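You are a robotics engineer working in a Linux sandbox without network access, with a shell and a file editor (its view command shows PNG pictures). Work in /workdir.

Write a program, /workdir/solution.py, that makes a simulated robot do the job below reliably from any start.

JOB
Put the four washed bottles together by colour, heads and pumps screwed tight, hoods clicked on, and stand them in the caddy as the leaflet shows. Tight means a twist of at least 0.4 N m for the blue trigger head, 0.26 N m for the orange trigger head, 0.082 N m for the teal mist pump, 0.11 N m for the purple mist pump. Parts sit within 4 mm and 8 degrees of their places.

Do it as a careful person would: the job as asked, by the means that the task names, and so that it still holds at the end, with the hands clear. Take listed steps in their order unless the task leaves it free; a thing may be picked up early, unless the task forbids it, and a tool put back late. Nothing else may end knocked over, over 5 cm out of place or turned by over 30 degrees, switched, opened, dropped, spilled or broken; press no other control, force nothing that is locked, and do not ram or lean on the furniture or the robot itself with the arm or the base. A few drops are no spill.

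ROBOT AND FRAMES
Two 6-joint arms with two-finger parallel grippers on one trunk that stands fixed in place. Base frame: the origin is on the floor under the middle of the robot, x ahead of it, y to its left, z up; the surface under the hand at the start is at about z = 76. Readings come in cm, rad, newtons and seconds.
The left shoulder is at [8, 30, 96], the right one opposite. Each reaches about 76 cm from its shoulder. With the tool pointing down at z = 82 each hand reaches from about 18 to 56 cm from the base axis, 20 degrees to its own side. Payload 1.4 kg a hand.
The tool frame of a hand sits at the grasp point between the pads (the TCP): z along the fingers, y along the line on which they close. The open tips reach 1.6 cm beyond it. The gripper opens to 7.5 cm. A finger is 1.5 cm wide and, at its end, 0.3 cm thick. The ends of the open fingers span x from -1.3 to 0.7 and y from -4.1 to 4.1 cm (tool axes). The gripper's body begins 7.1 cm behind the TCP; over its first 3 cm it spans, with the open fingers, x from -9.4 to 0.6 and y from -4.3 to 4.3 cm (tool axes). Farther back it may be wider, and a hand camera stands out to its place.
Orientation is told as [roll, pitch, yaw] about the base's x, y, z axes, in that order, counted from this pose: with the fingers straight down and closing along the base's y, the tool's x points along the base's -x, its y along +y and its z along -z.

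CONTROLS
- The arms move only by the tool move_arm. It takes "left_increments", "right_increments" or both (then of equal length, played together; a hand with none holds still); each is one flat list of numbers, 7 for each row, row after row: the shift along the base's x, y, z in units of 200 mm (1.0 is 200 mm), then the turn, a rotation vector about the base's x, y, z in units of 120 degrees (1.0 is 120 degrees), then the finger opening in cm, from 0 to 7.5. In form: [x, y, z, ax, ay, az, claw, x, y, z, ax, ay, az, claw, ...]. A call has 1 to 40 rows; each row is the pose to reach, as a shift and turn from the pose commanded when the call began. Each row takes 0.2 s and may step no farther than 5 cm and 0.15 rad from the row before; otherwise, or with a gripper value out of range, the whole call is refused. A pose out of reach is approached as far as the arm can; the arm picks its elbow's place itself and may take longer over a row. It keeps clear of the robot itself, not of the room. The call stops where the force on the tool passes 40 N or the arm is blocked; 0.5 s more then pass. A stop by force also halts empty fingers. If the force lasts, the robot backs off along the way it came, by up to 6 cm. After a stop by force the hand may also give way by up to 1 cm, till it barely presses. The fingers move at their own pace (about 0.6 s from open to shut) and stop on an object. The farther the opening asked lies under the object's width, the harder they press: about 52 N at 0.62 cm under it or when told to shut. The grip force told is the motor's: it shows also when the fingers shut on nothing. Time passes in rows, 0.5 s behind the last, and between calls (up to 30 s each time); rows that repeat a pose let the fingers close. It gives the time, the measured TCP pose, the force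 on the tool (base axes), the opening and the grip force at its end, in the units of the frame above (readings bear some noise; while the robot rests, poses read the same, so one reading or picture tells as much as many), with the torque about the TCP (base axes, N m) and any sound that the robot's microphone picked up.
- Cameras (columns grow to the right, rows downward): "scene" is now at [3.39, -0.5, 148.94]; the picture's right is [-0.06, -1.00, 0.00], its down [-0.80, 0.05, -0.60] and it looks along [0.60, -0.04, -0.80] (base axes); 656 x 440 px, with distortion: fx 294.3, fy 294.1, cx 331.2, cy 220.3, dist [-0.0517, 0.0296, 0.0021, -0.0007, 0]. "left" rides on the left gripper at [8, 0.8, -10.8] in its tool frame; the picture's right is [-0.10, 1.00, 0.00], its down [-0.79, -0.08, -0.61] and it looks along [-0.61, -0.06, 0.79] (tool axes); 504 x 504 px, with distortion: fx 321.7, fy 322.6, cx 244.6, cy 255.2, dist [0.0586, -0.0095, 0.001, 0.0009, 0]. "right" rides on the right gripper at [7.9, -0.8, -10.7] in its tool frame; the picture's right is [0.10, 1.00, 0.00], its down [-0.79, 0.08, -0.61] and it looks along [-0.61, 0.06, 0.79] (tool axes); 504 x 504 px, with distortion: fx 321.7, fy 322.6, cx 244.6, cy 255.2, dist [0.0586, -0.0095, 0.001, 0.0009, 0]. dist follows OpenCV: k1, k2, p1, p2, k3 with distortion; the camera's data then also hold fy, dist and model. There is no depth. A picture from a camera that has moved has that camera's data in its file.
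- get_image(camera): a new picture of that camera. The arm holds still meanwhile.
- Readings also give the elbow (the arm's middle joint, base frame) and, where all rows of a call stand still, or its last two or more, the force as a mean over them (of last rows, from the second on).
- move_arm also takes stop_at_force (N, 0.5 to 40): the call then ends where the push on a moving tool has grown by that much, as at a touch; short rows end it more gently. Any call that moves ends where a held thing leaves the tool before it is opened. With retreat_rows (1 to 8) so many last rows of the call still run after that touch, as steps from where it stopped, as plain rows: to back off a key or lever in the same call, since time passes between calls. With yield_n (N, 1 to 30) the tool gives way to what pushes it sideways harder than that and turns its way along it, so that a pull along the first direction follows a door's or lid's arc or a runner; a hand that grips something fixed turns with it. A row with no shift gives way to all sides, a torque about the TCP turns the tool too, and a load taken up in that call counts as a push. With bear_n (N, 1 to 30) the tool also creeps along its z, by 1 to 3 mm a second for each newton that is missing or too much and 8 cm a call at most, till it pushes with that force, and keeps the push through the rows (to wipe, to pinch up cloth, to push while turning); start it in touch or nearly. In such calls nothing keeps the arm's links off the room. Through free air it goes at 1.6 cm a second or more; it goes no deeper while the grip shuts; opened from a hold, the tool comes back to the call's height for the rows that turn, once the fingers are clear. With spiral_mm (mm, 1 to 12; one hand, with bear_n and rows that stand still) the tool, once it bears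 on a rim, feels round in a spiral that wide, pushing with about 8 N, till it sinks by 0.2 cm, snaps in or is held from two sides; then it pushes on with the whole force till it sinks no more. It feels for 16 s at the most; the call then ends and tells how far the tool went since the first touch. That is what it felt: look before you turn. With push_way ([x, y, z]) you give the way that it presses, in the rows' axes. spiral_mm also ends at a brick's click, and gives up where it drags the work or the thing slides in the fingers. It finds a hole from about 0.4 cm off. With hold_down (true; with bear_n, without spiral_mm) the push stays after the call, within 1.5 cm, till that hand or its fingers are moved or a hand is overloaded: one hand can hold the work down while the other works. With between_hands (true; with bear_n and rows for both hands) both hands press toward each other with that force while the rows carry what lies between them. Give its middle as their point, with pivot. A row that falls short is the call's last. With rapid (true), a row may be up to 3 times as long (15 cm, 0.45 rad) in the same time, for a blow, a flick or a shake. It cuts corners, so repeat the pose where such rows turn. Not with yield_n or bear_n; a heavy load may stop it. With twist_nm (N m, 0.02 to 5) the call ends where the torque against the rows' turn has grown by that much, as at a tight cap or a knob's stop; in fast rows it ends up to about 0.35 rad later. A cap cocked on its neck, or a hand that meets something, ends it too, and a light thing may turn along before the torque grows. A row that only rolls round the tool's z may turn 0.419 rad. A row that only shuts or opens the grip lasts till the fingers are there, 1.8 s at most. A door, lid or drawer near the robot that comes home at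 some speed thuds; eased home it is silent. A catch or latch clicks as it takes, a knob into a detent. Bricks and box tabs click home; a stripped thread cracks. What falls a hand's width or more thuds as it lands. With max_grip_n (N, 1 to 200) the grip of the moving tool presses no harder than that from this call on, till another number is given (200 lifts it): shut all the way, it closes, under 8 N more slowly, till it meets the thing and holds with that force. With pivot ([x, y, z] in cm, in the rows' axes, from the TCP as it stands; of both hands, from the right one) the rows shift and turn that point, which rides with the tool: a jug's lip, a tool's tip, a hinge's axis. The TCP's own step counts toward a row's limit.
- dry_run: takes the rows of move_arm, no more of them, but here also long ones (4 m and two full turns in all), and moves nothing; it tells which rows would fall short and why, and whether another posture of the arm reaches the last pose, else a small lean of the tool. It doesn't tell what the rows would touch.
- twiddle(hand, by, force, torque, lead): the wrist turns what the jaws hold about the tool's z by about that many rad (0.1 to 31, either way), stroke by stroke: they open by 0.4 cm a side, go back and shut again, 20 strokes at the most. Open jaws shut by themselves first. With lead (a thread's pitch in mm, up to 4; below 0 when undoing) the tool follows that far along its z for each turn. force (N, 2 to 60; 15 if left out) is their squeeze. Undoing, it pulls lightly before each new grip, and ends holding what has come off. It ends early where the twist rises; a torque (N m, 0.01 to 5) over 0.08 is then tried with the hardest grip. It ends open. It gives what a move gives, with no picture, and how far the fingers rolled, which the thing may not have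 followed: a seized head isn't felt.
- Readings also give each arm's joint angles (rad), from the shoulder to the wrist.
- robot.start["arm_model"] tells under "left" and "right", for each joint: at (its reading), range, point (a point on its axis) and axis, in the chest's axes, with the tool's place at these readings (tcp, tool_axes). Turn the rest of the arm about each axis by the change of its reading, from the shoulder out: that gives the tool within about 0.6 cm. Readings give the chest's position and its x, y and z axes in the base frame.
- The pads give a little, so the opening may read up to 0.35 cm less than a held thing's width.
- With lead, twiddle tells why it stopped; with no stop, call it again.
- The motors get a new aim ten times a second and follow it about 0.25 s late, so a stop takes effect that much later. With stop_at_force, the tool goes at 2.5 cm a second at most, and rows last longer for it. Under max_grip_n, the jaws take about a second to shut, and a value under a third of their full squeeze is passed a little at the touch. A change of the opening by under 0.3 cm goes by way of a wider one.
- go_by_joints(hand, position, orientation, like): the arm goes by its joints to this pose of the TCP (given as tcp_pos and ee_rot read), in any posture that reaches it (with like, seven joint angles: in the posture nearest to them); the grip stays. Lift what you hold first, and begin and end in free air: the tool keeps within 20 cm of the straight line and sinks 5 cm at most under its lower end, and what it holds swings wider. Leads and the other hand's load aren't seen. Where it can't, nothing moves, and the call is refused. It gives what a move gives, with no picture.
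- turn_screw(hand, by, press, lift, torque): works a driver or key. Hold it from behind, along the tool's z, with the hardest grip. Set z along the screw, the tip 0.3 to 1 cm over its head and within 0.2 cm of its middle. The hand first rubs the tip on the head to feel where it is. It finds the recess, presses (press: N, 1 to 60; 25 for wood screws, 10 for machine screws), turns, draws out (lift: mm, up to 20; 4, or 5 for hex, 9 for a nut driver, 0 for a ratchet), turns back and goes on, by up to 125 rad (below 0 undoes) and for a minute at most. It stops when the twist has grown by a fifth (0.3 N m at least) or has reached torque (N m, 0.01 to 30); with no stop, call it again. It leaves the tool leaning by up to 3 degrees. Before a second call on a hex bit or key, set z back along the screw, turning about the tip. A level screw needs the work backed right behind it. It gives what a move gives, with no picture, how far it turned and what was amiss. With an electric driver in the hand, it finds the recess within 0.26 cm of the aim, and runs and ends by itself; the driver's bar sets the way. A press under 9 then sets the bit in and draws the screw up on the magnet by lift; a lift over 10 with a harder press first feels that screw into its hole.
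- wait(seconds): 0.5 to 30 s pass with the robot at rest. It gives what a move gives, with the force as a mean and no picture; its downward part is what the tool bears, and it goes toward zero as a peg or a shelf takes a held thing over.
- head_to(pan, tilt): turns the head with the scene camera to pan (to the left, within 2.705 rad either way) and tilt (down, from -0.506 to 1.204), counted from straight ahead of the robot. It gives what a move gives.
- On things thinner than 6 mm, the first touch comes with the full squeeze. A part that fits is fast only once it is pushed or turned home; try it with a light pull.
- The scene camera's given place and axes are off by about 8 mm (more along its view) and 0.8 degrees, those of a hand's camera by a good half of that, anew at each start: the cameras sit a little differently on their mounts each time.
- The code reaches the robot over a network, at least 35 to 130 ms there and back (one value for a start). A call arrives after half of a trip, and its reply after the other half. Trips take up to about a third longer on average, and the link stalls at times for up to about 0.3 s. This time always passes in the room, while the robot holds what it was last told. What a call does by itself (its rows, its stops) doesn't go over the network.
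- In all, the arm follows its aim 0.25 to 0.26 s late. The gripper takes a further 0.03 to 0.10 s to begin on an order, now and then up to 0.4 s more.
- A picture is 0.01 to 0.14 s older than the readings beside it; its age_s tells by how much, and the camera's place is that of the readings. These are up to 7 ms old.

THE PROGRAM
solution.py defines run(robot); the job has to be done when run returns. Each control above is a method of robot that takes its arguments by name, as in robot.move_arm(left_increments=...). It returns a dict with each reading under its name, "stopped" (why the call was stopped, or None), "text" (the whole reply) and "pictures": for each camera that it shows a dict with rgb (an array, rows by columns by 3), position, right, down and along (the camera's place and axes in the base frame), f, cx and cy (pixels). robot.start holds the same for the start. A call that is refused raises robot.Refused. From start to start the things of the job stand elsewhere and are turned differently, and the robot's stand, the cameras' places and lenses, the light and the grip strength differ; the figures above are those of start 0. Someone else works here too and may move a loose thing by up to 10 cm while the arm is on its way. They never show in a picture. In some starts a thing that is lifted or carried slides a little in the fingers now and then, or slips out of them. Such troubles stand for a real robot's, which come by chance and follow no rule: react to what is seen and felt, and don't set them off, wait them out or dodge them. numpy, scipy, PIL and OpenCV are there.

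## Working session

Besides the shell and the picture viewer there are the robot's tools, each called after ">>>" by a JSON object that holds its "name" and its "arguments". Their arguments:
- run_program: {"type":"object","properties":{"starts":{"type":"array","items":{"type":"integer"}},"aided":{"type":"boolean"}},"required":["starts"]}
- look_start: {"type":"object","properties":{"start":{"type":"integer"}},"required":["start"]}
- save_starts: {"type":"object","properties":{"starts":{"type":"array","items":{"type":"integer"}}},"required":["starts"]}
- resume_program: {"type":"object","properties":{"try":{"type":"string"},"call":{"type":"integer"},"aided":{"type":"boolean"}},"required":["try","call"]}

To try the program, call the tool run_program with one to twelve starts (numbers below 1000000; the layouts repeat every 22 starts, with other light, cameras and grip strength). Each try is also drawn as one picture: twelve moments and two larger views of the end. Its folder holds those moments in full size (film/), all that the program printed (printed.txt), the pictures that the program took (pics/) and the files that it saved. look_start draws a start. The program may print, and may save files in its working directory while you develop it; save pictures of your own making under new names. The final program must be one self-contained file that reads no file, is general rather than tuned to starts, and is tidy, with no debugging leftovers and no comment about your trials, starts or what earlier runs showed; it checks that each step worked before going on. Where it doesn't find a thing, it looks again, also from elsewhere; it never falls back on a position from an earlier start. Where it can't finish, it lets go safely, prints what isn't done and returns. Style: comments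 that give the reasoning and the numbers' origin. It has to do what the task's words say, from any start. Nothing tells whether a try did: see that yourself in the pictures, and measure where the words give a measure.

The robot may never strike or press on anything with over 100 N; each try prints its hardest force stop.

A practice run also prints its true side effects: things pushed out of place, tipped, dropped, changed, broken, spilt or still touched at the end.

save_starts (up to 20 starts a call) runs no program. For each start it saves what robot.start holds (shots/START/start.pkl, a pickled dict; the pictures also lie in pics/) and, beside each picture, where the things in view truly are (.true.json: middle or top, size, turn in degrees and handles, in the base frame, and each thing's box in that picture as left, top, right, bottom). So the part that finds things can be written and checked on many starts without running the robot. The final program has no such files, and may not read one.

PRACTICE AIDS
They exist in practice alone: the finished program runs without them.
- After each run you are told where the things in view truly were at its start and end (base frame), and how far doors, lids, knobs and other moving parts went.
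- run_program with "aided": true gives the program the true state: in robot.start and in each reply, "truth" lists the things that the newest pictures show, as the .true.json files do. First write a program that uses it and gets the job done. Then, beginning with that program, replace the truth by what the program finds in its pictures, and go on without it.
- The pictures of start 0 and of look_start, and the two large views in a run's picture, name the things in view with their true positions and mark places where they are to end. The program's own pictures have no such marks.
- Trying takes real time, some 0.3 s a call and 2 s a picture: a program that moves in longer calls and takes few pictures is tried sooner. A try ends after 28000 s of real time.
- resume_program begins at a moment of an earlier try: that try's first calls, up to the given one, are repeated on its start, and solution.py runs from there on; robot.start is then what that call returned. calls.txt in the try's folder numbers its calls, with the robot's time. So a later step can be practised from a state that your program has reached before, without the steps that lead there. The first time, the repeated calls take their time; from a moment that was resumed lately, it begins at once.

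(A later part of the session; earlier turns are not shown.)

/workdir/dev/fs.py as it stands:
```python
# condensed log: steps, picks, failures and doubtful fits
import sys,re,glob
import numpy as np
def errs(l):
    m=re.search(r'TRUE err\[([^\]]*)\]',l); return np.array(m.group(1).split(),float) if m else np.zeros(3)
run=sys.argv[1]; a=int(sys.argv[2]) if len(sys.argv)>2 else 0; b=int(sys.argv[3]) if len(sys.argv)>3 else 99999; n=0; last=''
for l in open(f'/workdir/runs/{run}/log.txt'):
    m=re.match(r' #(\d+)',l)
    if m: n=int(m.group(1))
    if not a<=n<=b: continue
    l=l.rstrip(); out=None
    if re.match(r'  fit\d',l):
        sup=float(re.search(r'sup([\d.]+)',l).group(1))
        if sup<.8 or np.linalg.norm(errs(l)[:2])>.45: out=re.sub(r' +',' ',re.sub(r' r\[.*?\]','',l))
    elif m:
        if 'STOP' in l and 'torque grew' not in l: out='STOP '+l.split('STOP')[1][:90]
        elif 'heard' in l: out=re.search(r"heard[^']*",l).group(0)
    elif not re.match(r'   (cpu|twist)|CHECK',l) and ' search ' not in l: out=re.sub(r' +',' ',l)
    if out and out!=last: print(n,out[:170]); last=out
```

```bash
cd /workdir; cat src/g_sight.py
```

```text
# ---------------------------------------------------------------------------------------------
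# Looking for things
# ---------------------------------------------------------------------------------------------

def in_the_way(cell, thing, grow=0.03):
    """What may hide a thing."""
    return [(s, T, grow) for s, T in FURNITURE + [(TRAY, TRAY_POSE)] + cell.loose(thing)]


def look_at(cell, arms, points, distance, earlier=(), without=(), beside=(), side=(0, 0, 0)):
    """A picture of points from about that distance, by whichever of arms shows most of them from
    a side that the earlier views have not, or from the side given. None if no hand can get there.
    The other arm is parked first, unless it is at work; beside is then the room that it needs."""
    target, count, found = points.mean(0), 8000, []
    for arm in arms:
        blockers = FURNITURE + cell.loose(arm.held, *without) + cell.other(arm).shapes() * bool(beside)
        ways = at(spin(2, RNG.uniform(-np.pi, np.pi, count)) @ spin(1, RNG.uniform(0.6 if beside else 0.2, 1.3, count)), UP)
        far = distance * RNG.uniform(0.85, 1.4, count)
        # The camera aims below the target, which so stays above the fingers in the picture.
        cameras = (pose(target + far[:, None] * ways, swing(UP, -ways))
                   @ spin(2, RNG.uniform(-np.pi, np.pi, count)) @ spin(0, RNG.uniform(-0.45, -0.1, count)))
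        postures = arm.posture(cameras @ inv(arm.mount))
        novelty = np.min([np.sin(angle(ways, v.pose[:3, 3] - target)) for v in earlier] + [np.full(count, 0.9)], 0)
        merits = (1.5 * novelty - 4 * abs(ways @ side - 0.65) - far / distance - 0.1 * norm(postures - arm.q, axis=1)
                  + np.minimum(leeway(postures), 0.3))
        usable = (leeway(postures) > 0.12) & (above_bench(cameras @ inv(arm.mount), arm.opening) > 3 + TALLEST * cell.wary)
        chosen = np.flatnonzero(usable)
        chosen = chosen[np.argsort(-merits[chosen] - RNG.uniform(0, 0.7, len(chosen)))[:240 if beside else 80]]
        obstacles = standing_by(cell, arm) + list(beside)
        for i in chosen[clearance(arm, postures[chosen], arm.opening, obstacles, arm.load) > 1.7][:70] if len(chosen) else ():
            eye, tool, local = cameras[i, :3, 3], cameras[i] @ inv(arm.mount), carry(inv(cameras[i]), points)
            slope = local[:, :2] / local[:, 2:]
            seen = (abs(slope) < 0.7).all(1) & (slope[:, 1] < 0.35)
            for shape, T in blockers + fingers(tool, arm.opening) + ([(arm.held.shape, tool @ arm.grip)] if arm.held else []):
                seen &= shape.entry(T, eye, points - eye) > 1
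            found.append((merits[i] + 3 * seen.mean(), arm, postures[i]))
    for _, arm, posture in sorted(found, key=lambda f: -f[0])[:3]:
        try:
            if not beside:
                park(cell, cell.other(arm))
            travel(cell, arm, posture)
            view = cell.hand_view(arm)
            view.robot += [(arm.held.shape, inv(arm.mount) @ arm.grip, 0.3)] if arm.held else []
            return view
        except Failed:
            continue


def area(xs, ys):
    return box(np.linspace(*xs, 7), np.linspace(*ys, 7), [MAT_TOP + 1.5])


# Directions spread evenly over the sphere, along a spiral that advances by the golden angle.
SIDES = at(spin(2, 2.39996 * np.arange(160)) @ spin(1, np.arccos(np.linspace(-0.994, 0.994, 160))), UP)


@lru_cache(None)
def looks(shape):
    """How a shape looks from each of SIDES: 56 points spread over what shows, whether each is
    white rather than coloured, and the area shown in cm2. A bottle's label counts as white."""
    middle, size = (shape.low + shape.high) / 2, norm(shape.high - shape.low) / 2
    grid, found = box(*[np.linspace(-size, size, 60)] * 2, [-300]), []
    for side in SIDES:
        eye, rays = middle + 300 * side, grid @ swing(UP, side).T
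        entries = np.array([solid.entry(eye, rays, -0.04) for solid in shape.solids])
        hits = np.flatnonzero(entries.min(0) < np.inf)
        i = hits[np.linspace(0, len(hits) - 1, 56).astype(int)]
        points, solids = eye + entries[:, i].min(0)[:, None] * rays[i], entries[:, i].argmin(0)
        white = np.array([solid.paint not in HUES for solid in shape.solids])[solids]
        if shape.handles[0][0] == 'body':
            white |= abs(points[:, 2] / shape.solids[1].high[2] - 0.37) < 0.25
        found.append((points, white, len(hits) * (2 * size / 59) ** 2))
    return [np.array(column) for column in zip(*found)]


class Evidence:
    """What each pixel of a view says for (up to 1) or against (down to -1) a part being there."""

    CELL = 3  # what lies behind a pixel is worked out for every third one

    def __init__(self, view, known):
        self.view, self.eye, self.maps = view, view.pose[:3, 3], {}
        v, u = np.mgrid[1:view.size[1]:self.CELL, 1:view.size[0]:self.CELL]
        self.rays, self.grid = view.rays(np.c_[u.ravel(), v.ravel()]), u.shape
        floor = (MAT_TOP - self.eye[2]) / np.minimum(self.rays[:, 2], -1e-3)
        points = self.eye + floor[:, None] * self.rays
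        on_bench = within(points, (BENCH_X[0], BENCH_Y[0], 0), (BENCH_X[1], BENCH_Y[1], 99))
        plain = self.entry([(PUMP_RACK, HOME, 0.1), (HEAD_RACK, HOME, 0.1), (TRAY, TRAY_POSE, 0.1)])
        # Caddy, leaflet and clutter bear the job's colours too, and so may what lies beyond the bench.
        busy = self.entry([(s, T, 0.3) for s, T in [(CADDY, HOME), (LEAFLET, HOME)] + CLUTTER])
        self.trust = self.full(np.where((busy > plain) | (busy > floor) & on_bench, 1, 0.4))
        self.depth = np.minimum(plain, busy + 0.5)
        self.leave_out([(s, view.pose @ T, grow + 0.1) for s, T, grow in view.robot] + [(s, T, 0.25) for s, T in known])
        # White shows where it is unlike the mat or the bench behind it.
        self.white = np.zeros_like(self.trust)
        for level in (MAT_TOP, BENCH_TOP):
            behind = self.full(on_bench & (ground(points) == level) & (self.depth == np.inf)) > 0
            if behind.sum() > 500:
                tints = view.tints[behind]
                nearer = norm(tints[:, :2] - np.median(tints[::7, :2], 0), axis=1) - norm(tints[:, :2], axis=1)
                self.white[behind] = np.minimum(np.maximum(nearer / 0.15, -0.8), 0.8 * ramp(tints[:, 2], -0.3, 0.1))

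    def entry(self, shapes):
        return np.min([s.entry(T, self.eye, self.rays, grow) for s, T, grow in shapes], 0)

    def leave_out(self, shapes):
        self.depth[self.entry(shapes) < np.inf] = 0
        self.maps = {}

    def full(self, coarse):
        return cv2.resize(np.float32(coarse.reshape(self.grid)), tuple(self.view.size), interpolation=cv2.INTER_NEAREST)

    def map(self, colour):
        """For each pixel: the evidence for that colour, that for white, and how far one sees there."""
        if colour not in self.maps:
            own, coloured = self.view.paint(colour), np.max([self.view.paint(c) for c in HUES], 0)
            # Another paint may be another thing in front, or a gleam, so it speaks less against this one.
            against = (1 - own) * (1 - 0.7 * np.maximum(coloured, self.white))
            values = np.dstack([own * self.trust - 0.7 * against, 0.5 * self.white * (1 - coloured) - 0.3 * own])
            self.maps[colour] = np.dstack([cv2.GaussianBlur(values, (0, 0), 1), np.where(self.view.lit, self.full(self.depth), 0)])
        return self.maps[colour]

    def rays_through(self, colour, count):
        """Rows of the eye and a ray through a random pixel of that colour."""
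        value, _, front = np.moveaxis(self.map(colour), -1, 0)
        pixels = np.argwhere((value > 0.5) & (front > 0))[:, ::-1]
        pixels = pixels[RNG.integers(len(pixels), size=count)] if len(pixels) > 3 else pixels[:0]
        return np.c_[np.tile(self.eye, (len(pixels), 1)), self.view.rays(pixels)]

    def at(self, points, colour, white=False):
        """The evidence at points, and whether each is in sight."""
        uv, depth = self.view.project(points)
        values = lookup(self.map(colour), uv)
        seen = (depth < values[..., 2]) & (depth > 2) & (uv > 0).all(-1) & (uv < self.view.size).all(-1)
        return np.where(white, values[..., 1], values[..., 0]) * seen, seen

    def of(self, thing, T):
        """For a thing at poses T: the evidence summed over its picture, that at its coloured points
        alone, and the number of these that are in sight."""
        towards = at(inv(T), self.eye) - thing.shape.centre
        points, white, size = (table[np.argmax(towards @ SIDES.T, -1)] for table in looks(thing.shape))
        values, seen = self.at(carry(T, points), thing.colour, white)
        return np.array([values.sum(-1) * size / np.maximum(norm(towards, axis=-1), 12),
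                         (values * ~white).sum(-1), (seen & ~white).sum(-1)])


def weigh(evidences, thing, T):
    return sum(e.of(thing, T) for e in evidences)


def laid(shape, guesses):
    """Poses from rows of x, y, yaw, tilt, roll and a height, or 0 for lying on mat or bench."""
    x, y, yaw, tilt, roll, height = guesses.T
    T = pose(np.c_[x, y, 0 * x]) @ spin(2, yaw) @ spin(1, tilt) @ spin(2, roll)
    corners = carry(T, shape.corners[::3])
    T[:, 2, 3] = np.where(height > 0, height, (ground(corners) - corners[..., 2]).max(1))
    return T


def ways_to_rest(thing):
    """Each as the mean and spread of the tilt in degrees, the height (see laid; None for any), how
    many poses of that kind are tried on the edges, and a handicap for the rarer kinds."""
    leaning = (90, 50, None, 6, 0.04)
    return {'body': [(0, 0, 0, 2, 0), (0, 0, CADDY_FLOOR, 1, 0.03), (95, 7, 0, 4, 0), leaning],
            'hood': [(0, 0, 0, 2, 0), (90, 0, 0, 3, 0.02), (0, 0, MAT_TOP + HOOD_SEAT, 1, 0.02), leaning],
            'pump': [(0, 0, PUMP_RACK.high[2], 1, 0), (100, 8, 0, 4, 0), (0, 0, MAT_TOP + LOOSE['pump'], 1, 0.01), leaning],
            'head': [(0, 0, HEAD_RACK.high[2], 2, 0), (98, 9, 0, 8, 0), (180, 0, 0, 2, 0.03),
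                     (0, 0, MAT_TOP + LOOSE['head'], 2, 0.01), leaning]}[thing.kinds[0]]


def first_guesses(thing, evidences, way):
    """Random poses of one kind, each covering a pixel of the thing's colour."""
    tilt, loose, height, wanted, _ = way
    count = 60000 if height is None else 700 * wanted + 500
    eyes, rays = np.hsplit(np.vstack([e.rays_through(thing.colour, count // len(evidences)) for e in evidences]), 2)
    if height is None and len(rays):
        # With the height unknown, only spots count that have the colour in the other views too.
        spots = eyes + rays * (RNG.uniform(BENCH_TOP, 92, (len(rays), 1)) - eyes[:, 2:]) / rays[:, 2:]
        agreed = sum(e.at(spots, thing.colour)[0] for e in evidences) + RNG.uniform(0, 1.5, len(spots))
        spots = np.tile(spots[np.argsort(-agreed)[:1500]], (6, 1))
    points, white, _ = looks(thing.shape)
    n, own = len(spots if height is None and len(rays) else rays), points[~white]
    roll = RNG.choice([-90, 90], n) + RNG.normal(0, loose, n)  # a head lies on its side
    guesses = np.c_[np.zeros((n, 2)), RNG.uniform(-np.pi, np.pi, n), RNG.normal(tilt, loose, n) * DEG, roll * DEG,
                    np.full(n, 1 if height is None else height)]
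    if n:
        T = laid(thing.shape, guesses)
        points = (T[:, :3, :3] @ own[RNG.integers(len(own), size=n), :, None])[..., 0] + T[:, :3, 3]
        if height is None:
            guesses[:, [0, 1, 5]] += spots - points
        else:
            guesses[:, :2] = (eyes + rays * (points - eyes)[:, 2:] / rays[:, 2:] - points)[:, :2]
    return guesses


def candidates(thing, evidences, way, obstacles):
    """The likeliest poses of one kind by colour: the best first guesses, bettered by random steps."""
    shape, (tilt, loose, height, wanted, _) = thing.shape, way
    marks = np.array([[0, 0, 0], [3 * (not thing.round), 0, shape.high[2]]])

    def distinct(guesses, scores, count):
        best = np.argsort(-scores)[:1500]
        chosen, guesses, scores, places = [], guesses[best], scores[best], carry(laid(shape, guesses[best]), marks)
        while len(chosen) < count and scores.max() > 0:
            chosen.append(scores.argmax())
            scores[norm(places - places[chosen[-1]], axis=2).max(1) < 0.15 * shape.high[2] + 0.6] = 0
        return guesses[chosen]

    guesses = first_guesses(thing, evidences, way)
    if not len(guesses):
        return []
    scores = weigh(evidences, thing, laid(shape, guesses))[0]
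    for size, kept in ((1.2, 40), (1, 24), (0.8, 14), (0.6, 8), (0.5, 6), (0.4, 4), (0.3, 4), (0.2, 4)):
        guesses = distinct(guesses, scores, kept * wanted)
        if not len(guesses):
            return []
        steps = RNG.normal(size=(8 + 160 // kept, len(guesses), 6)) * size * [0.5, 0.5, 0.3, 0.2, 0.25, 0.6 * (height is None)]
        steps[0] = 0
        trials = guesses + steps
        trials[..., 3] = np.clip(trials[..., 3], (tilt - 2 * loose) * DEG, (tilt + 2 * loose) * DEG)
        scores = weigh(evidences, thing, laid(shape, trials.reshape(-1, 6)))[0].reshape(len(steps), -1)
        guesses, scores = trials[scores.argmax(0), np.arange(len(guesses))], scores.max(0)
    # What is raised or leans needs something to rest on, and nothing reaches deep into something else.
    points = carry(laid(shape, guesses), shape.skin(1.0))
    if height != 0:
        scores[gaps(points, obstacles, 2, False).min(1) > 1.2] = 0
    if not height:
        scores[gaps(points, FURNITURE, 2).min(1) < -1] = 0
    return laid(shape, distinct(guesses, scores, wanted))


def search(cell, thing, evidences):
    """Colours propose poses, and edges choose among them. Leaves the thing at the best pose and
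    returns True if that is convincing, else at the most colourful one, or at None."""
    views, blockers, found = [e.view for e in evidences], in_the_way(cell, thing), []
    for way in ways_to_rest(thing):
        for guess in candidates(thing, evidences, way, cell.scenery(thing)):
            thing.pose = guess
            for shift, turn in ((0.4, 9), (0.3, 6), (0.2, 3)):
                cover = spread(shift, turn) if way[1] else resting(thing, shift, turn)
                sight = unit(thing.middle - views[-1].pose[:3, 3])  # along it, one view tells least
                cover[:3, :3] += np.outer(sight, sight) * (3 * shift) ** 2 * (way[2] is None)
                fit = Fit(views, [(thing.shape, thing.pose)], thing.middle, without_spin(thing, cover), blockers, 3)
                thing.pose = fit.move @ thing.pose
                if fit.support < 0.7 - 0.03 * turn:
                    break
            score, agreed, seen = weigh(evidences, thing, thing.pose)
            enough = fit.count > 40 and seen > 12 and agreed > 0.2 * seen
            # A wrong pose matches one view more easily than several.
            single = sum(trace.share for trace in fit.traces) < 1
            found.append((fit.support * enough - way[4] - 0.06 * single, score, thing.pose))
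        if found and max(f[0] for f in found) > 0.88:
            break
    # A right pose finds edges under 85 to 100 % of its outline, a wrong one under 75 % at most.
    sure = [f for f in found if f[0] > 0.78]
    cell.note('text', thing, 'search', len(views), np.sort([f[0] for f in found])[::-1][:3])
    thing.pose = (max(sure, key=lambda f: f[0]) if sure else max(found, key=lambda f: f[1], default=[None] * 3))[2]
    return bool(sure)


def set_right_way_round(cell, hood, views):
    """A hood's outline is the same either way round. But the darkest part of its open end has about
    a fifth of the hood's full brightness, that of its closed end more than half."""
    height, votes = hood.shape.high[2], 0
    for view, way in itertools.product(views, (-1, 1)):
        facing = way * hood.pose[:3, 2] @ unit(view.pose[:3, 3] - hood.middle)
        end = carry(hood.pose, lathe([(radius, height * (0.5 + 0.52 * way)) for radius in (0.25, 0.5, 0.75)]))
        end = end[view.shows(end, in_the_way(cell, hood, 0.2))]
        if facing > 0.35 and len(end) > 40:
            dark, full = (np.percentile(lookup(view.rgb, view.project(points)[0]).max(1), share)
                          for points, share in ((end, 20), (carry(hood.pose, 0.9 * hood.shape.skin(0.4)), 85)))
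            cell.note('text', 'END', hood, way, facing, dark / full)
            votes += way * facing * np.clip(dark / full - 0.5, -0.25, 0.25)
    if votes < 0:
        hood.pose = hood.pose @ pose(height * UP) @ spin(0, np.pi)


# The left and right half of the work. Then, for when nothing hints at a thing: the racks, behind
# the caddy, the tray, and the bench's far left, its two ends and its front edge.
AREAS = [area(*spans) for spans in (((-19, 22), (-8, 48)), ((-19, 14), (-46, -8)), ((0, 14), (-38, -14)), ((4, 15), (-16, 16)),
                                    ((8, 34), (-70, -38)), ((12, 36), (6, 46)), ((-19, 10), (-72, -40)),
                                    ((-19, 14), (38, 60)), ((-19, -4), (-20, 20)))]


def overview(cell):
    """Views of everything, from above whatever may stand on the bench."""
    views, cell.wary = [cell.scene_view()], True
    for hand, points, distance in [('left', AREAS[0], 36)] * 2 + [('right', AREAS[1], 30)] * 2:
        views += filter(None, [look_at(cell, [cell.arms[hand]], points, distance, views)])
    cell.wary = False
    return views


def survey(cell, lost, views):
    """Finds the things in lost, first in the views given, then from as many further places as it
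    takes. Those that stay unseen are left without a pose."""
    for thing in lost:
        thing.pose, thing.missing, thing.inspected, thing.stationed = None, True, False, False
    lost, areas = sorted(lost, key=lambda t: -t.shape.high[2]), itertools.cycle(AREAS[2:])
    for count in range(16):
        # A thing may still be rolling or toppling, so a fresh view is not tied to old ones.
        evidences = [Evidence(view, cell.loose(*lost)) for view in views[-3 if count else 0:]]
        for recent in [evidences, evidences[-2:], evidences[-1:]][:min(count, 2) + 1]:
            # What is found is left out of the evidence, which may clear the way for another part of its colour.
            colours = set(CLOSURE)
            while colours:
                tried, colours = [t for t in lost if t.colour in colours], set()
                for thing in tried:
                    hint = thing.pose if recent is not evidences else None
                    if search(cell, thing, recent):
                        lost.remove(thing)
                        thing.missing = False
                        if thing.kinds == ('hood',):
                            set_right_way_round(cell, thing, [e.view for e in recent])
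                        colours.add(thing.colour)
                        for evidence in evidences:
                            evidence.leave_out([(thing.shape, thing.pose, 0.25)])
                    elif hint is not None:
                        thing.pose = hint
        if not lost:
            return
        thing = lost[count // 3 % len(lost)]
        if thing.pose is not None and count % 4 < 3:
            points, distance = carry(thing.pose, thing.shape.skin(1.5)), 21
        else:
            points, distance = next(areas), 26
        views = views[-3:] + list(filter(None, [look_at(cell, cell.arms.values(), points, distance, views[-3:], lost)]))
    for thing in lost:
        thing.pose = None
```

```bash
cd /workdir; python dev/fs.py 026_start23 | grep -v "kit [lr]\|base n\| fit[0-9]" | grep -n "STEP\|FAILED\|PUSH\|OUTLOOK\|stopped\|MISSING\|pick" | cut -c1-220 | tail -90
```

```text
8:19  STEP screw the teal pump on
12:82  STEP screw the teal pump on
14:90  STEP tighten the teal pump
15:120  STEP put the teal hood on
17:155  STEP click the teal hood on
19:169  STEP stand the teal bottle in the caddy
21:199  STEP screw the purple pump on
24:240  OUTLOOK 12.036116769971436 9.977985783707009 1
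25:240  PUSH blue head right [ 5.36 -17.88 79.08] [ 0.54 0.03 -0.84] [ 0.43 -5.98 0. ] [ 6.38 -25.62 78.57] [ 0.58 0.79 -0.19]
26:253  STEP screw the purple pump on
27:253  OUTLOOK 8.835859031164295 9.651129803501345 9
28:253  PUSH blue head right [ 7.81 -18.44 77.51] [ 0.69 0.25 -0.68] [ 0.21 -3.99 0. ] [ 5.24 -26.71 78.55] [ 0.95 0.26 -0.18]
29:272  STEP screw the purple pump on
30:272  OUTLOOK 7.229643852071677 9.52864511139198 23
31:272  PUSH blue head right [ 5.89 -23.71 78.75] [ 0.58 -0.09 -0.81] [-0.1 -0.99 0. ] [ 5.44 -26.63 78.7 ] [ 0.88 0.4 -0.24]
32:285  STEP screw the purple pump on
33:285  OUTLOOK 7.929643852071676 9.373750577685197 15
34:285  PUSH blue head right [ 2.68 -26.18 78.57] [ 0.28 0.06 -0.96] [ 0.9 -2.86 0. ] [ 6.18 -27.43 78.56] [ 0.78 0.59 -0.19]
35:302  STEP screw the purple pump on
36:302  OUTLOOK 6.897359805789963 6.898368029053943 1
37:302  PUSH blue head right [ 8.71 -27.18 79.07] [ 0.69 0.34 -0.64] [-0.73 -1.86 0. ] [ 5.79 -30.88 78.99] [ 0.93 0.23 -0.27]
38:321  STEP screw the purple pump on
39:321  OUTLOOK 8.049744864749343 9.750559734881712 18
40:321  PUSH blue head right [ 8.14 -31.44 78.53] [ 0.75 0.16 -0.64] [-0.83 0.56 0. ] [ 5.29 -29.2 78.53] [ 0.94 -0.26 -0.21]
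41:333  STEP screw the purple pump on
42:333  OUTLOOK 8.603325056744902 8.004076075559961 1
43:333  PUSH blue head right [ 8.84 -29.4 79.17] [ 0.75 0.38 -0.54] [-5.96 -0.66 0. ] [ 4.16 -27.78 78.49] [ 0.81 -0.55 -0.19]
44:353  STEP screw the purple pump on
45:353  OUTLOOK 4.081088913245535 10.791039022498785 39
46:353  PUSH blue head right [ 5.44 -31.81 77.98] [ 0.61 0.41 -0.68] [-0.41 2.97 0. ] [ -0.49 -29.22 78.44] [ 0.98 -0.1 -0.19]
47:372  STEP screw the purple pump on
48:372  OUTLOOK 7.23850182893082 6.420931485071693 1
49:372  PUSH blue head right [ -0.97 -27.09 78.9 ] [-0.02 -0.14 -0.99] [ 0.42 -2.97 0. ] [ -0.39 -29.5 78.4 ] [ 0.97 -0.14 -0.19]
50:385  STEP screw the purple pump on
51:385  OUTLOOK 6.248552335269654 5.681748168166004 1
52:385  PUSH blue head right [ 0.88 -36.31 77.37] [ 0.58 0.18 -0.8 ] [2.13 2.12 0. ] [ -0.54 -28.84 78.67] [ 0.97 -0.16 -0.2 ]
53:396  STEP screw the purple pump on
54:396  OUTLOOK 5.633476575761403 5.482025880306171 1
55:396  PUSH blue head right [ 2.11 -33.52 78.11] [ 0.7 0.08 -0.71] [1.58 1.23 0. ] [ -0.26 -29.12 78.48] [ 0.98 -0.01 -0.18]
56:410  STEP screw the purple pump on
58:431  STEP screw the purple pump on
60:440  STEP tighten the purple pump
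61:469  STEP put the purple hood on
64:509  STEP stand the purple bottle in the caddy
66:535  STEP screw the blue head on
67:538  OUTLOOK 3.6698484809834993 inf 15
68:538  FAILED neither a grasp nor a push frees the blue head
69:538  STEP screw the blue head on
70:538  OUTLOOK 3.65357758843907 inf 13
71:538  FAILED neither a grasp nor a push frees the blue head
72:538  STEP screw the blue head on
73:538  OUTLOOK 4.208602841608487 inf 7
74:538  FAILED neither a grasp nor a push frees the blue head
75:538  STEP screw the orange head on
79:599  STEP screw the orange head on
80:602  STEP screw the orange head on
83:623  STEP tighten the orange head
84:660  STEP stand the orange bottle in the caddy
85:674  STEP screw the blue head on
86:674  OUTLOOK 4.687306695894642 6.659305564307136 20
87:674  PUSH blue head right [ -7.92 -26.96 77.24] [ 0.63 -0.08 -0.78] [-0.58 -2.94 0. ] [ -0.13 -29.64 78.42] [ 0.97 0.2 -0.17]
88:691  OUTLOOK 4.532284046281713 9.370794021569917 13
89:691  PUSH blue head right [ -8.85 -28.14 78.68] [ 0.46 -0.28 -0.84] [ 0.01 -1. 0. ] [ -0.4 -29.01 78.63] [ 0.98 0.01 -0.21]
92:722  teal bottle MISSING
93:722  blue body MISSING
94:722  orange bottle MISSING
95:722  FAILED the blue body is not where it was
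96:724 STOP  stopped in row 31 (right hand): the force on the tool passed its limit at 42 N (the readi
97:724  FAILED the right arm stopped on its way: stopped in row 31 (right hand): the force on the tool passed its limit at 42 N (the readings are from after the stop); the comma
98:729 STOP  stopped in row 9 (right hand): the force on the tool passed its limit at 42 N (the readin
99:729  FAILED the right hand met something: stopped in row 9 (right hand): the force on the tool passed its limit at 42 N (the readings are from after the stop); the commanded 
100:734  blue body MISSING
101:735  blue body MISSING
102:736 STOP  stopped in row 4 (right hand): the force on the tool changed by as much as was asked; the
103:736  FAILED the right hand met something: stopped in row 4 (right hand): the force on the tool changed by as much as was asked; the commanded pose now lies on the row's line,
```

```bash
cd /workdir; python dev/fs.py 026_start23 690 740 | cut -c1-260 | head -120; ls runs/026_start23 | head -30
```

```text
691  kit r n664 sup0.65 [ 0.22 -0.01 0.17 -0.09 -0.29 -0.01] doubt [0.09 0.11 0.11 0.18 0.22 0.16]
691  OUTLOOK 4.532284046281713 9.370794021569917 13
691  PUSH blue head right [ -8.85 -28.14 78.68] [ 0.46 -0.28 -0.84] [ 0.01 -1. 0. ] [ -0.4 -29.01 78.63] [ 0.98 0.01 -0.21]
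694  kit r n458 sup0.92 [ 0.04 0.04 -0.03 -0.02 0. 0.11] doubt [0.08 0.08 0.11 0.15 0.21 0.18]
696  kit r n390 sup0.74 [ 0.04 -0.05 0.02 -0.11 -0.07 -0.04] doubt [0.09 0.06 0.1 0.12 0.2 0.09]
703  kit r n388 sup0.76 [ 0.03 0.07 -0.04 -0.06 0.04 0.2 ] doubt [0.09 0.07 0.1 0.13 0.2 0.14]
703  fit174 blue head n58 sup1.00 d[ 0.5 0.05 -0.02] -> [ 0.08 -29.23 78.37] ax[ 0.99 0.11 -0.13] TRUE err[ 0.41 -0.37 -0.39] tilt102
705  kit r n453 sup0.86 [-0.06 -0.1 -0.03 -0.01 0.1 -0.13] doubt [0.08 0.11 0.11 0.18 0.2 0.17]
705  PICK blue head right tube m2.7 op+2.2 z-8.6 | tilt37 az8 p[ -9. -29.1 79.3] lw0.72
708  kit r n565 sup0.86 [ 0.09 -0.02 0.07 -0.13 -0.24 0.17] doubt [0.07 0.07 0.1 0.18 0.19 0.13]
710  kit r n528 sup0.66 [ 0.08 0.09 -0.08 0.02 0. 0.21] doubt [0.09 0.08 0.09 0.15 0.19 0.15]
718  kit r n586 sup0.40 [ 0.11 -0.14 0.11 -0.52 -0.31 0.14] doubt [0.09 0.09 0.09 0.17 0.19 0.17]
718  fit178 blue head n52 sup0.58 d[-0.01 -0.07 0.07] -> [ -3.89 -30.8 81.1 ] ax[ 0.98 -0.18 -0.11] TRUE err[-0.03 -0.86 0.77] tilt102
718  fit179 blue head n67 sup0.81 d[-0.01 0.2 -0.99] -> [ -3.86 -30.59 80.27] ax[ 0.97 -0.15 -0.2 ] TRUE err[ 0.02 -0.7 0.09] tilt102
718  PICK blue body left neck m3.7 op+2.2 z11.3 | tilt83 az-46 p[ 3.2 28. 87.9] lw0.38 -> tilt84 az-61 p[-13.9 -23.4 87.9] lw0.24
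722  kit l n104 sup0.74 [-0.08 -0.09 -0.07 0.1 0.07 -0.12] doubt [0.11 0.11 0.14 0.14 0.26 0.2 ]
722  teal bottle MISSING
722  blue body MISSING
722  orange bottle MISSING
722  fit180 blue body n75 sup0.34 d[ 0.31 0.19 -0.1 ] -> [ 3.69 28.01 76.5 ] ax[0.01 0.01 1. ] TRUE err[ 1.73 17.74 -4.12] tilt19
722  fit181 blue body n74 sup0.30 d[ 0.33 0.19 -0.08] -> [ 3.72 28.01 76.52] ax[0.01 0.01 1. ] TRUE err[ 1.75 17.74 -4.11] tilt19
722  fit182 blue body n80 sup0.46 d[-1.77 -1.3 0.08] -> [ 1.64 26.56 76.68] ax[ 0. -0. 1.] TRUE err[-0.35 16.25 -3.94] tilt19
722  FAILED the blue body is not where it was
724 STOP  stopped in row 31 (right hand): the force on the tool passed its limit at 42 N (the readi
724  FAILED the right arm stopped on its way: stopped in row 31 (right hand): the force on the tool passed its limit at 42 N (the readings are from after the stop); the comma
726  kit r n213 sup0.27 [-0.07 0.01 -0.06 -0.01 0.13 0.07] doubt [0.11 0.09 0.09 0.16 0.22 0.18]
726  fit183 blue head n82 sup0.21 d[-0.19 -0.36 -0.7 ] -> [-11.26 9.57 77.8 ] ax[-0.01 0.84 -0.55] TRUE err[ 1.18 10.6 -2.07] tilt101
726  fit184 blue head n78 sup0.30 d[-0.13 -0.41 -0.7 ] -> [-11.22 9.51 77.78] ax[-0.01 0.84 -0.54] TRUE err[ 1.21 10.51 -2.13] tilt101
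726  fit185 blue head n73 sup0.36 d[-0.17 -0.22 -0.72] -> [-11.26 9.66 77.69] ax[-0.01 0.86 -0.52] TRUE err[ 1.16 10.62 -2.29] tilt101
727  kit r n212 sup0.26 [ 0. 0.04 -0.01 0.05 -0.04 0.07] doubt [0.11 0.09 0.09 0.16 0.22 0.18]
727  fit186 blue head n57 sup0.12 d[-0.1 0.07 0.12] -> [-11.19 9.9 78.46] ax[-0. 0.87 -0.49] TRUE err[ 1.23 10.86 -1.42] tilt101
727  fit187 blue head n82 sup0.39 d[-0.1 -0.38 -0.68] -> [-11.19 9.54 77.81] ax[-0.01 0.84 -0.54] TRUE err[ 1.23 10.53 -2.01] tilt101
727  fit188 blue head n71 sup0.37 d[-0.12 -0.23 -0.38] -> [-11.22 9.65 78.04] ax[-0.01 0.86 -0.52] TRUE err[ 1.19 10.59 -1.88] tilt101
728  kit r n206 sup0.30 [ 0.07 0.03 0.03 0.05 -0.17 0.04] doubt [0.11 0.09 0.09 0.16 0.22 0.18]
728  fit189 blue head n84 sup0.24 d[-0.13 -0.31 -0.59] -> [-11.22 9.61 77.89] ax[-0.01 0.84 -0.54] TRUE err[ 1.32 10.63 -1.9 ] tilt101
728  fit190 blue head n79 sup0.32 d[-0.15 -0.33 -0.65] -> [-11.23 9.61 77.85] ax[-0.01 0.84 -0.55] TRUE err[ 1.31 10.62 -1.95] tilt101
728  fit191 blue head n71 sup0.45 d[-0.05 -0.07 -0.45] -> [-11.15 9.82 77.99] ax[-0. 0.85 -0.52] TRUE err[ 1.35 10.76 -1.91] tilt101
729 STOP  stopped in row 9 (right hand): the force on the tool passed its limit at 42 N (the readin
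729  FAILED the right hand met something: stopped in row 9 (right hand): the force on the tool passed its limit at 42 N (the readings are from after the stop); the commanded 
732  kit r n252 sup0.23 [-0.06 -0.07 -0.18 -0.04 0.23 0.09] doubt [0.11 0.1 0.11 0.17 0.21 0.18]
732  fit192 blue head n57 sup0.10 d[-0.09 0.15 0.37] -> [-9.15 20.88 79.96] ax[-0.06 0.93 -0.37] TRUE err[ 0.09 10.98 -1.14] tilt93
732  fit193 blue head n128 sup0.33 d[-0.28 -0.96 -2.18] -> [-9.3 19.98 77.82] ax[-0.07 0.85 -0.53] TRUE err[-0.03 10.22 -3.01] tilt93
732  fit194 blue head n124 sup0.35 d[-0.33 -1.03 -2.15] -> [-9.35 19.89 77.82] ax[-0.07 0.85 -0.52] TRUE err[-0.09 10.13 -3.02] tilt93
734  kit r n255 sup0.31 [-0.12 -0.1 -0.26 -0.25 0.31 0.02] doubt [0.11 0.1 0.12 0.17 0.21 0.17]
734  blue body MISSING
734  fit195 blue head n65 sup0.24 d[0.05 0.09 0.34] -> [-8.83 23.76 80.03] ax[-0.07 0.96 -0.27] TRUE err[ 0.02 11.01 -0.46] tilt96
734  fit196 blue head n41 sup0.54 d[0.15 0.46 1.45] -> [-8.75 24.07 80.87] ax[-0.06 0.98 -0.16] TRUE err[ 0.08 11.26 0.17] tilt96
734  fit197 blue head n165 sup0.37 d[-0.64 -1.6 -3.41] -> [-9.37 22.41 77. ] ax[-0.13 0.83 -0.55] TRUE err[-0.4 9.92 -3. ] tilt96
735  kit r n257 sup0.33 [-0.06 -0.11 -0.18 -0.17 0.23 -0.04] doubt [0.11 0.1 0.12 0.17 0.21 0.17]
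735  blue body MISSING
735  fit198 blue head n63 sup0.25 d[0.03 0.11 0.41] -> [-8.85 23.78 80.09] ax[-0.07 0.96 -0.27] TRUE err[ 0.01 11.02 -0.41] tilt96
735  fit199 blue head n59 sup0.28 d[0.03 0.16 0.43] -> [-8.84 23.84 80.15] ax[-0.07 0.96 -0.28] TRUE err[ 0.02 11.08 -0.33] tilt96
735  fit200 blue head n170 sup0.41 d[-0.53 -1.35 -3.55] -> [-9.3 22.65 76.85] ax[-0.11 0.83 -0.55] TRUE err[-0.37 10.17 -3.11] tilt96
736 STOP  stopped in row 4 (right hand): the force on the tool changed by as much as was asked; the
736  FAILED the right hand met something: stopped in row 4 (right hand): the force on the tool changed by as much as was asked; the commanded pose now lies on the row's line,
736 STOPPED failure cap
736 cpu 442.09407935499996 MB 398
calls.txt
cp_f1.pkl
cp_f2.pkl
cp_f3.pkl
cp_f4.pkl
cp_f5.pkl
cp_f6.pkl
cp_f7.pkl
cp_s1.pkl
cp_s10.pkl
cp_s11.pkl
cp_s12.pkl
cp_s13.pkl
cp_s14.pkl
cp_s15.pkl
cp_s16.pkl
cp_s17.pkl
cp_s18.pkl
cp_s19.pkl
cp_s2.pkl
cp_s20.pkl
cp_s21.pkl
cp_s22.pkl
cp_s23.pkl
cp_s24.pkl
cp_s25.pkl
cp_s26.pkl
cp_s27.pkl
cp_s28.pkl
cp_s29.pkl
```

```bash
cd /workdir; sed -n '705,726p' runs/026_start23/calls.txt | cut -c1-200; grep -n "^71[0-9] \|^72[0-4] " runs/026_start23/log.txt | cut -c1-330 | head -60; ls runs/026_start23/pics | tail -22; cat dev/drv.py | head -150
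```

```text
705 1514.5 s get_image
706 1520.9 s move_arm
707 1522.0 s move_arm
708 1522.1 s get_image
709 1523.7 s move_arm
710 1523.8 s get_image
711 1525.1 s move_arm
712 1526.1 s move_arm
713 1527.1 s move_arm
714 1528.7 s move_arm
715 1529.8 s move_arm
716 1530.8 s move_arm
717 1533.7 s move_arm
718 1533.8 s get_image
719 1538.0 s move_arm
720 1542.1 s move_arm
721 1543.1 s move_arm
722 1543.3 s get_image
723 1547.7 s move_arm
724 1554.8 s move_arm
725 1558.3 s move_arm
726 1558.4 s get_image
763_right.json
763_right.png
766_right.json
766_right.png
768_right.json
768_right.png
777_right.json
777_right.png
781_left.json
781_left.png
785_right.json
785_right.png
786_right.json
786_right.png
787_right.json
787_right.png
791_right.json
791_right.png
793_right.json
793_right.png
794_right.json
794_right.png
# development driver: logging, overlays, checkpoints
import lib
from lib import *
import traceback,contextlib
LOG=None
CAP=dict(t=1100,fails=7,steps=999,until=None)
class Stop(BaseException): pass
def P(*a):
    print(*a,file=LOG,flush=True)
class Logged:
    def __init__(s,robot,n=0): s.r=robot; s.start=robot.start; s.Refused=robot.Refused; s.n=n; s.truth={}; s.keep(robot.start); s.npic=0; s.t0=None
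    def keep(s,r):
        for o in r.get('truth') or []: s.truth[o['name']]=o
    def __getattr__(s,name):
        f=getattr(s.r,name)
        def call(**k):
            r=f(**k); s.n+=1; s.keep(r)
            if r.get('t') is not None:
                if s.t0 is None: s.t0=r['t']
                if r['t']-s.t0>CAP['t']: raise Stop('time cap')
            if name=='get_image': s.npic+=1; P(f' #{s.n} pic {k["camera"]}'); return r
            hs=[h for h in SIDE if h+'_increments' in k or k.get('hand')==h]
            o={a:b for a,b in k.items() if 'incr' not in a}
            ex=[l for l in r['text'].split('\n') if not l.startswith(('left_','right_','chest','head pan','t:','left joints','right joints'))]
            P(f" #{s.n} t{r.get('t')} {name if name!='move_arm' else ''}",*[f"{h[0]} n{len(k.get(h+'_increments',[]))//7} p{r[h+'_tcp_pos']} F{r[h+'_ft_force']} T{r[h+'_torque']} o{r[h+'_opening']}/{r[h+'_grip_force']}" for h in hs],o or '',ex or '', 'STOP '+r['stopped'] if r.get('stopped') else '')
            return r
        return call
NF=[0,0,0]
START=int(os.getcwd().split('start')[-1]) if 'start' in os.getcwd() else 0
def note(self,what,*args):
    if what=='text':
        P('  ',*args)
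        if args[0]=='STEP':
            NF[1]+=1; P(f'   cpu {time.process_time():.0f}'); checkpoint(self,f's{NF[1]}',reply={k:v for k,v in self.reply.items() if k!='pictures'})
            if NF[1]>CAP['steps'] or CAP['until'] and CAP['until'](self,args[1]): raise Stop('step cap')
        if args[0]=='FAILED':
            NF[2]+=1; checkpoint(self,f'f{NF[2]}',reply={k:v for k,v in self.reply.items() if k!='pictures'})
            if NF[2]>=CAP['fails']: raise Stop('failure cap')
        return
    if what=='pick': return P('   PICK',args[0],desc(args[1],args[0].pose),*args[2:])
    thing,views,fit=args
    NF[0]+=1; T=fit.move@thing.pose
    st=step_between(thing.pose,T,thing.middle); tr=''
    if self.robot.truth:
        try:
            o=self.robot.truth[NAMES[thing.kinds[0]](thing.colour)]; sh=model(thing.colour,thing.kinds[:1],False)
            tr=f"TRUE err{at(T,(sh.low+sh.high)/2)-at(inv(kit_true(START)),o['centre'])} tilt{o.get('tilt')}"
        except KeyError: pass
    P(f'  fit{NF[0]} {thing} n{fit.count} sup{fit.support:.2f} d{st[:3]} r{(st[3:]/DEG).round(1)} -> {T[:3,3]} ax{T[:3,2]}',tr)
    ims=[]
    for v in views[:4]:
        uv,d=v.project(thing.middle[None]); w=float(np.clip(v.f/d[0]*(np.ptp(thing.shape.corners[:,2])+4),60,400)); sc=400/w
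        try: im=overlay(v,[(thing.shape,T)],sc,(uv[0,0]-w/2,uv[0,1]-w/2,w,w),px=4)
        except Exception: continue
        if im.size: ims.append(label(im,f'{NF[0]} #{self.robot.n} {thing} {fit.support:.2f}'))
    os.makedirs('fits',exist_ok=True)
    try: grid(ims,len(ims),f'fits/{NF[0]:03d}.jpg')
    except Exception: pass
Cell.note=note
def checkpoint(cell,name,**extra):
    st={k:v for k,v in vars(cell).items() if k not in('robot','reply','views')}
    pickle.dump((cell.robot.n,st,extra),open(f'cp_{name}.pkl','wb')); P(f'CHECKPOINT {name} call {cell.robot.n}')
def restore(robot,run,name):
    n,st,extra=pickle.load(open(f'/workdir/runs/{run}/cp_{name}.pkl','rb'))
    robot.n=n; cell=Cell(robot); vars(cell).update(st); cell.read(robot.start if 'left_opening' in robot.start else extra['reply']); return cell,extra
def main(work):
    def run(robot):
        global LOG
        LOG=open('log.txt','w'); t=time.process_time()
        try: work(Logged(robot))
        except Stop as e: P('STOPPED',e); print('dev stop:',e)
        except Exception: P(traceback.format_exc()); print(traceback.format_exc()[-600:])
        import resource; P('cpu',time.process_time()-t,'MB',resource.getrusage(resource.RUSAGE_SELF).ru_maxrss//1024)
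    return run
def from_truth(cell):
    tr=cell.robot.truth; c=tr['purple mist pump']['centre']; K=pose([round((c[0]+4-44.5)/5)*5+44.5,round((c[1]+27)/5)*5,0]); cell.K=K
    for c in CLOSURE:
        for k in ('body',CLOSURE[c])+(('hood',) if CLOSURE[c]=='pump' else ()):
            t=Thing(c,k); o=tr[NAMES[k](c)]; cell.things.append(t)
            if o.get('tilt',9)<2: t.pose=upright_pose(o,k,K)
def tru(cell,*things):
    for c,k in things:
        o=cell.robot.truth[NAMES[k](c)]; P('   TRUE',c,k,at(inv(cell.K),o['centre']),'yaw',o['yaw'],'tilt',o['tilt'],o['foot_top_z'])
```

```bash
cd /workdir; grep -n "#71[0-9] \|#72[0-6] " runs/026_start23/log.txt | cut -c1-330 | head -60; cat dev/mont.py; python dev/mont.py v/a.png 3 0.9 runs/026_start23/pics/{766_right,768_right,777_right,781_left}.png 2>&1 | tail -1
```

```text
1267: #710 pic right
1270: #711 t1525.1  r n2 p[38.61, -45.05, 83.15] F[-1.2, 0.5, 0.4] T[-0.01, 0.0, 0.03] o2.58/0.0   
1271: #712 t1526.1  r n2 p[39.12, -44.9, 82.28] F[-0.9, 0.5, 0.5] T[0.0, 0.02, 0.01] o2.58/0.1   
1272: #713 t1527.1  r n2 p[39.22, -45.08, 82.32] F[-0.6, 0.3, 0.9] T[-0.05, 0.01, -0.02] o2.58/0.0   
1273: #714 t1528.7  r n3 p[40.51, -44.61, 80.21] F[-3.0, 0.5, 0.5] T[0.05, 0.01, 0.03] o2.58/0.0 {'stop_at_force': 20}  
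1274: #715 t1529.8  r n2 p[40.59, -44.83, 80.36] F[0.4, -1.2, -1.8] T[0.01, 0.0, 0.01] o2.58/0.1   
1275: #716 t1530.8  r n1 p[40.58, -44.82, 80.34] F[0.2, 0.3, -0.2] T[0.01, -0.04, -0.01] o0.23/57.6 {'max_grip_n': 200}  
1276: #717 t1533.7  r n11 p[36.84, -45.14, 82.15] F[5.1, 4.7, -6.9] T[0.05, 0.36, 0.51] o0.27/58.3 {'stop_at_force': 20}  
1277: #718 pic right
1282: #719 t1538.0  r n14 p[26.01, -53.92, 106.45] F[1.9, 2.5, -14.8] T[0.39, -0.15, 1.14] o0.49/58.7   
1283: #720 t1542.1  l n17 p[46.69, 19.79, 92.61] F[0.2, -0.4, 1.8] T[0.04, 0.06, 0.04] o7.49/0.1   
1284: #721 t1543.1  l n1 p[46.59, 19.77, 92.54] F[-0.2, 0.5, 1.5] T[0.02, 0.03, -0.01] o4.6/0.1 {'max_grip_n': 200}  
1285: #722 pic left
1295: #723 t1547.7  l n17 p[25.84, 54.75, 107.75] F[-0.2, -1.1, -2.0] T[0.03, -0.04, -0.01] o4.6/0.0   
1296: #724 t1554.8  r n31 p[36.61, -34.88, 88.64] F[-1.7, 0.5, 8.1] T[-0.09, -0.08, -0.02] o0.27/57.9  ['stops so far: 1, the hardest at 42 N', 'stopped in row 31 (right hand): the force on the tool passed its limit at 42 N (the readings are from after the stop); the commanded pose is now the measured one'] STOP stopped in row 3
1299: #725 t1558.3  r n14 p[38.61, -11.91, 82.37] F[2.6, -19.3, 15.0] T[-0.43, 0.44, -0.65] o0.34/57.7  ['stops so far: 1, the hardest at 42 N'] 
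1300: #726 pic right
import sys,cv2,numpy as np,glob,os
# usage: mont.py out cols scale files...
out,cols,sc=sys.argv[1],int(sys.argv[2]),float(sys.argv[3])
ims=[]
for f in sys.argv[4:]:
    im=cv2.imread(f); im=cv2.resize(im,None,fx=sc,fy=sc,interpolation=cv2.INTER_CUBIC if sc>1 else cv2.INTER_AREA)
    cv2.putText(im,os.path.basename(f)[:-4],(4,16),0,.55,(0,0,255),2); ims.append(im)
h=max(i.shape[0] for i in ims);w=max(i.shape[1] for i in ims)
ims=[cv2.copyMakeBorder(i,0,h-i.shape[0],0,w-i.shape[1],0) for i in ims]
while len(ims)%cols: ims.append(ims[0]*0)
cv2.imwrite(out,np.vstack([np.hstack(ims[i:i+cols]) for i in range(0,len(ims),cols)]))
```

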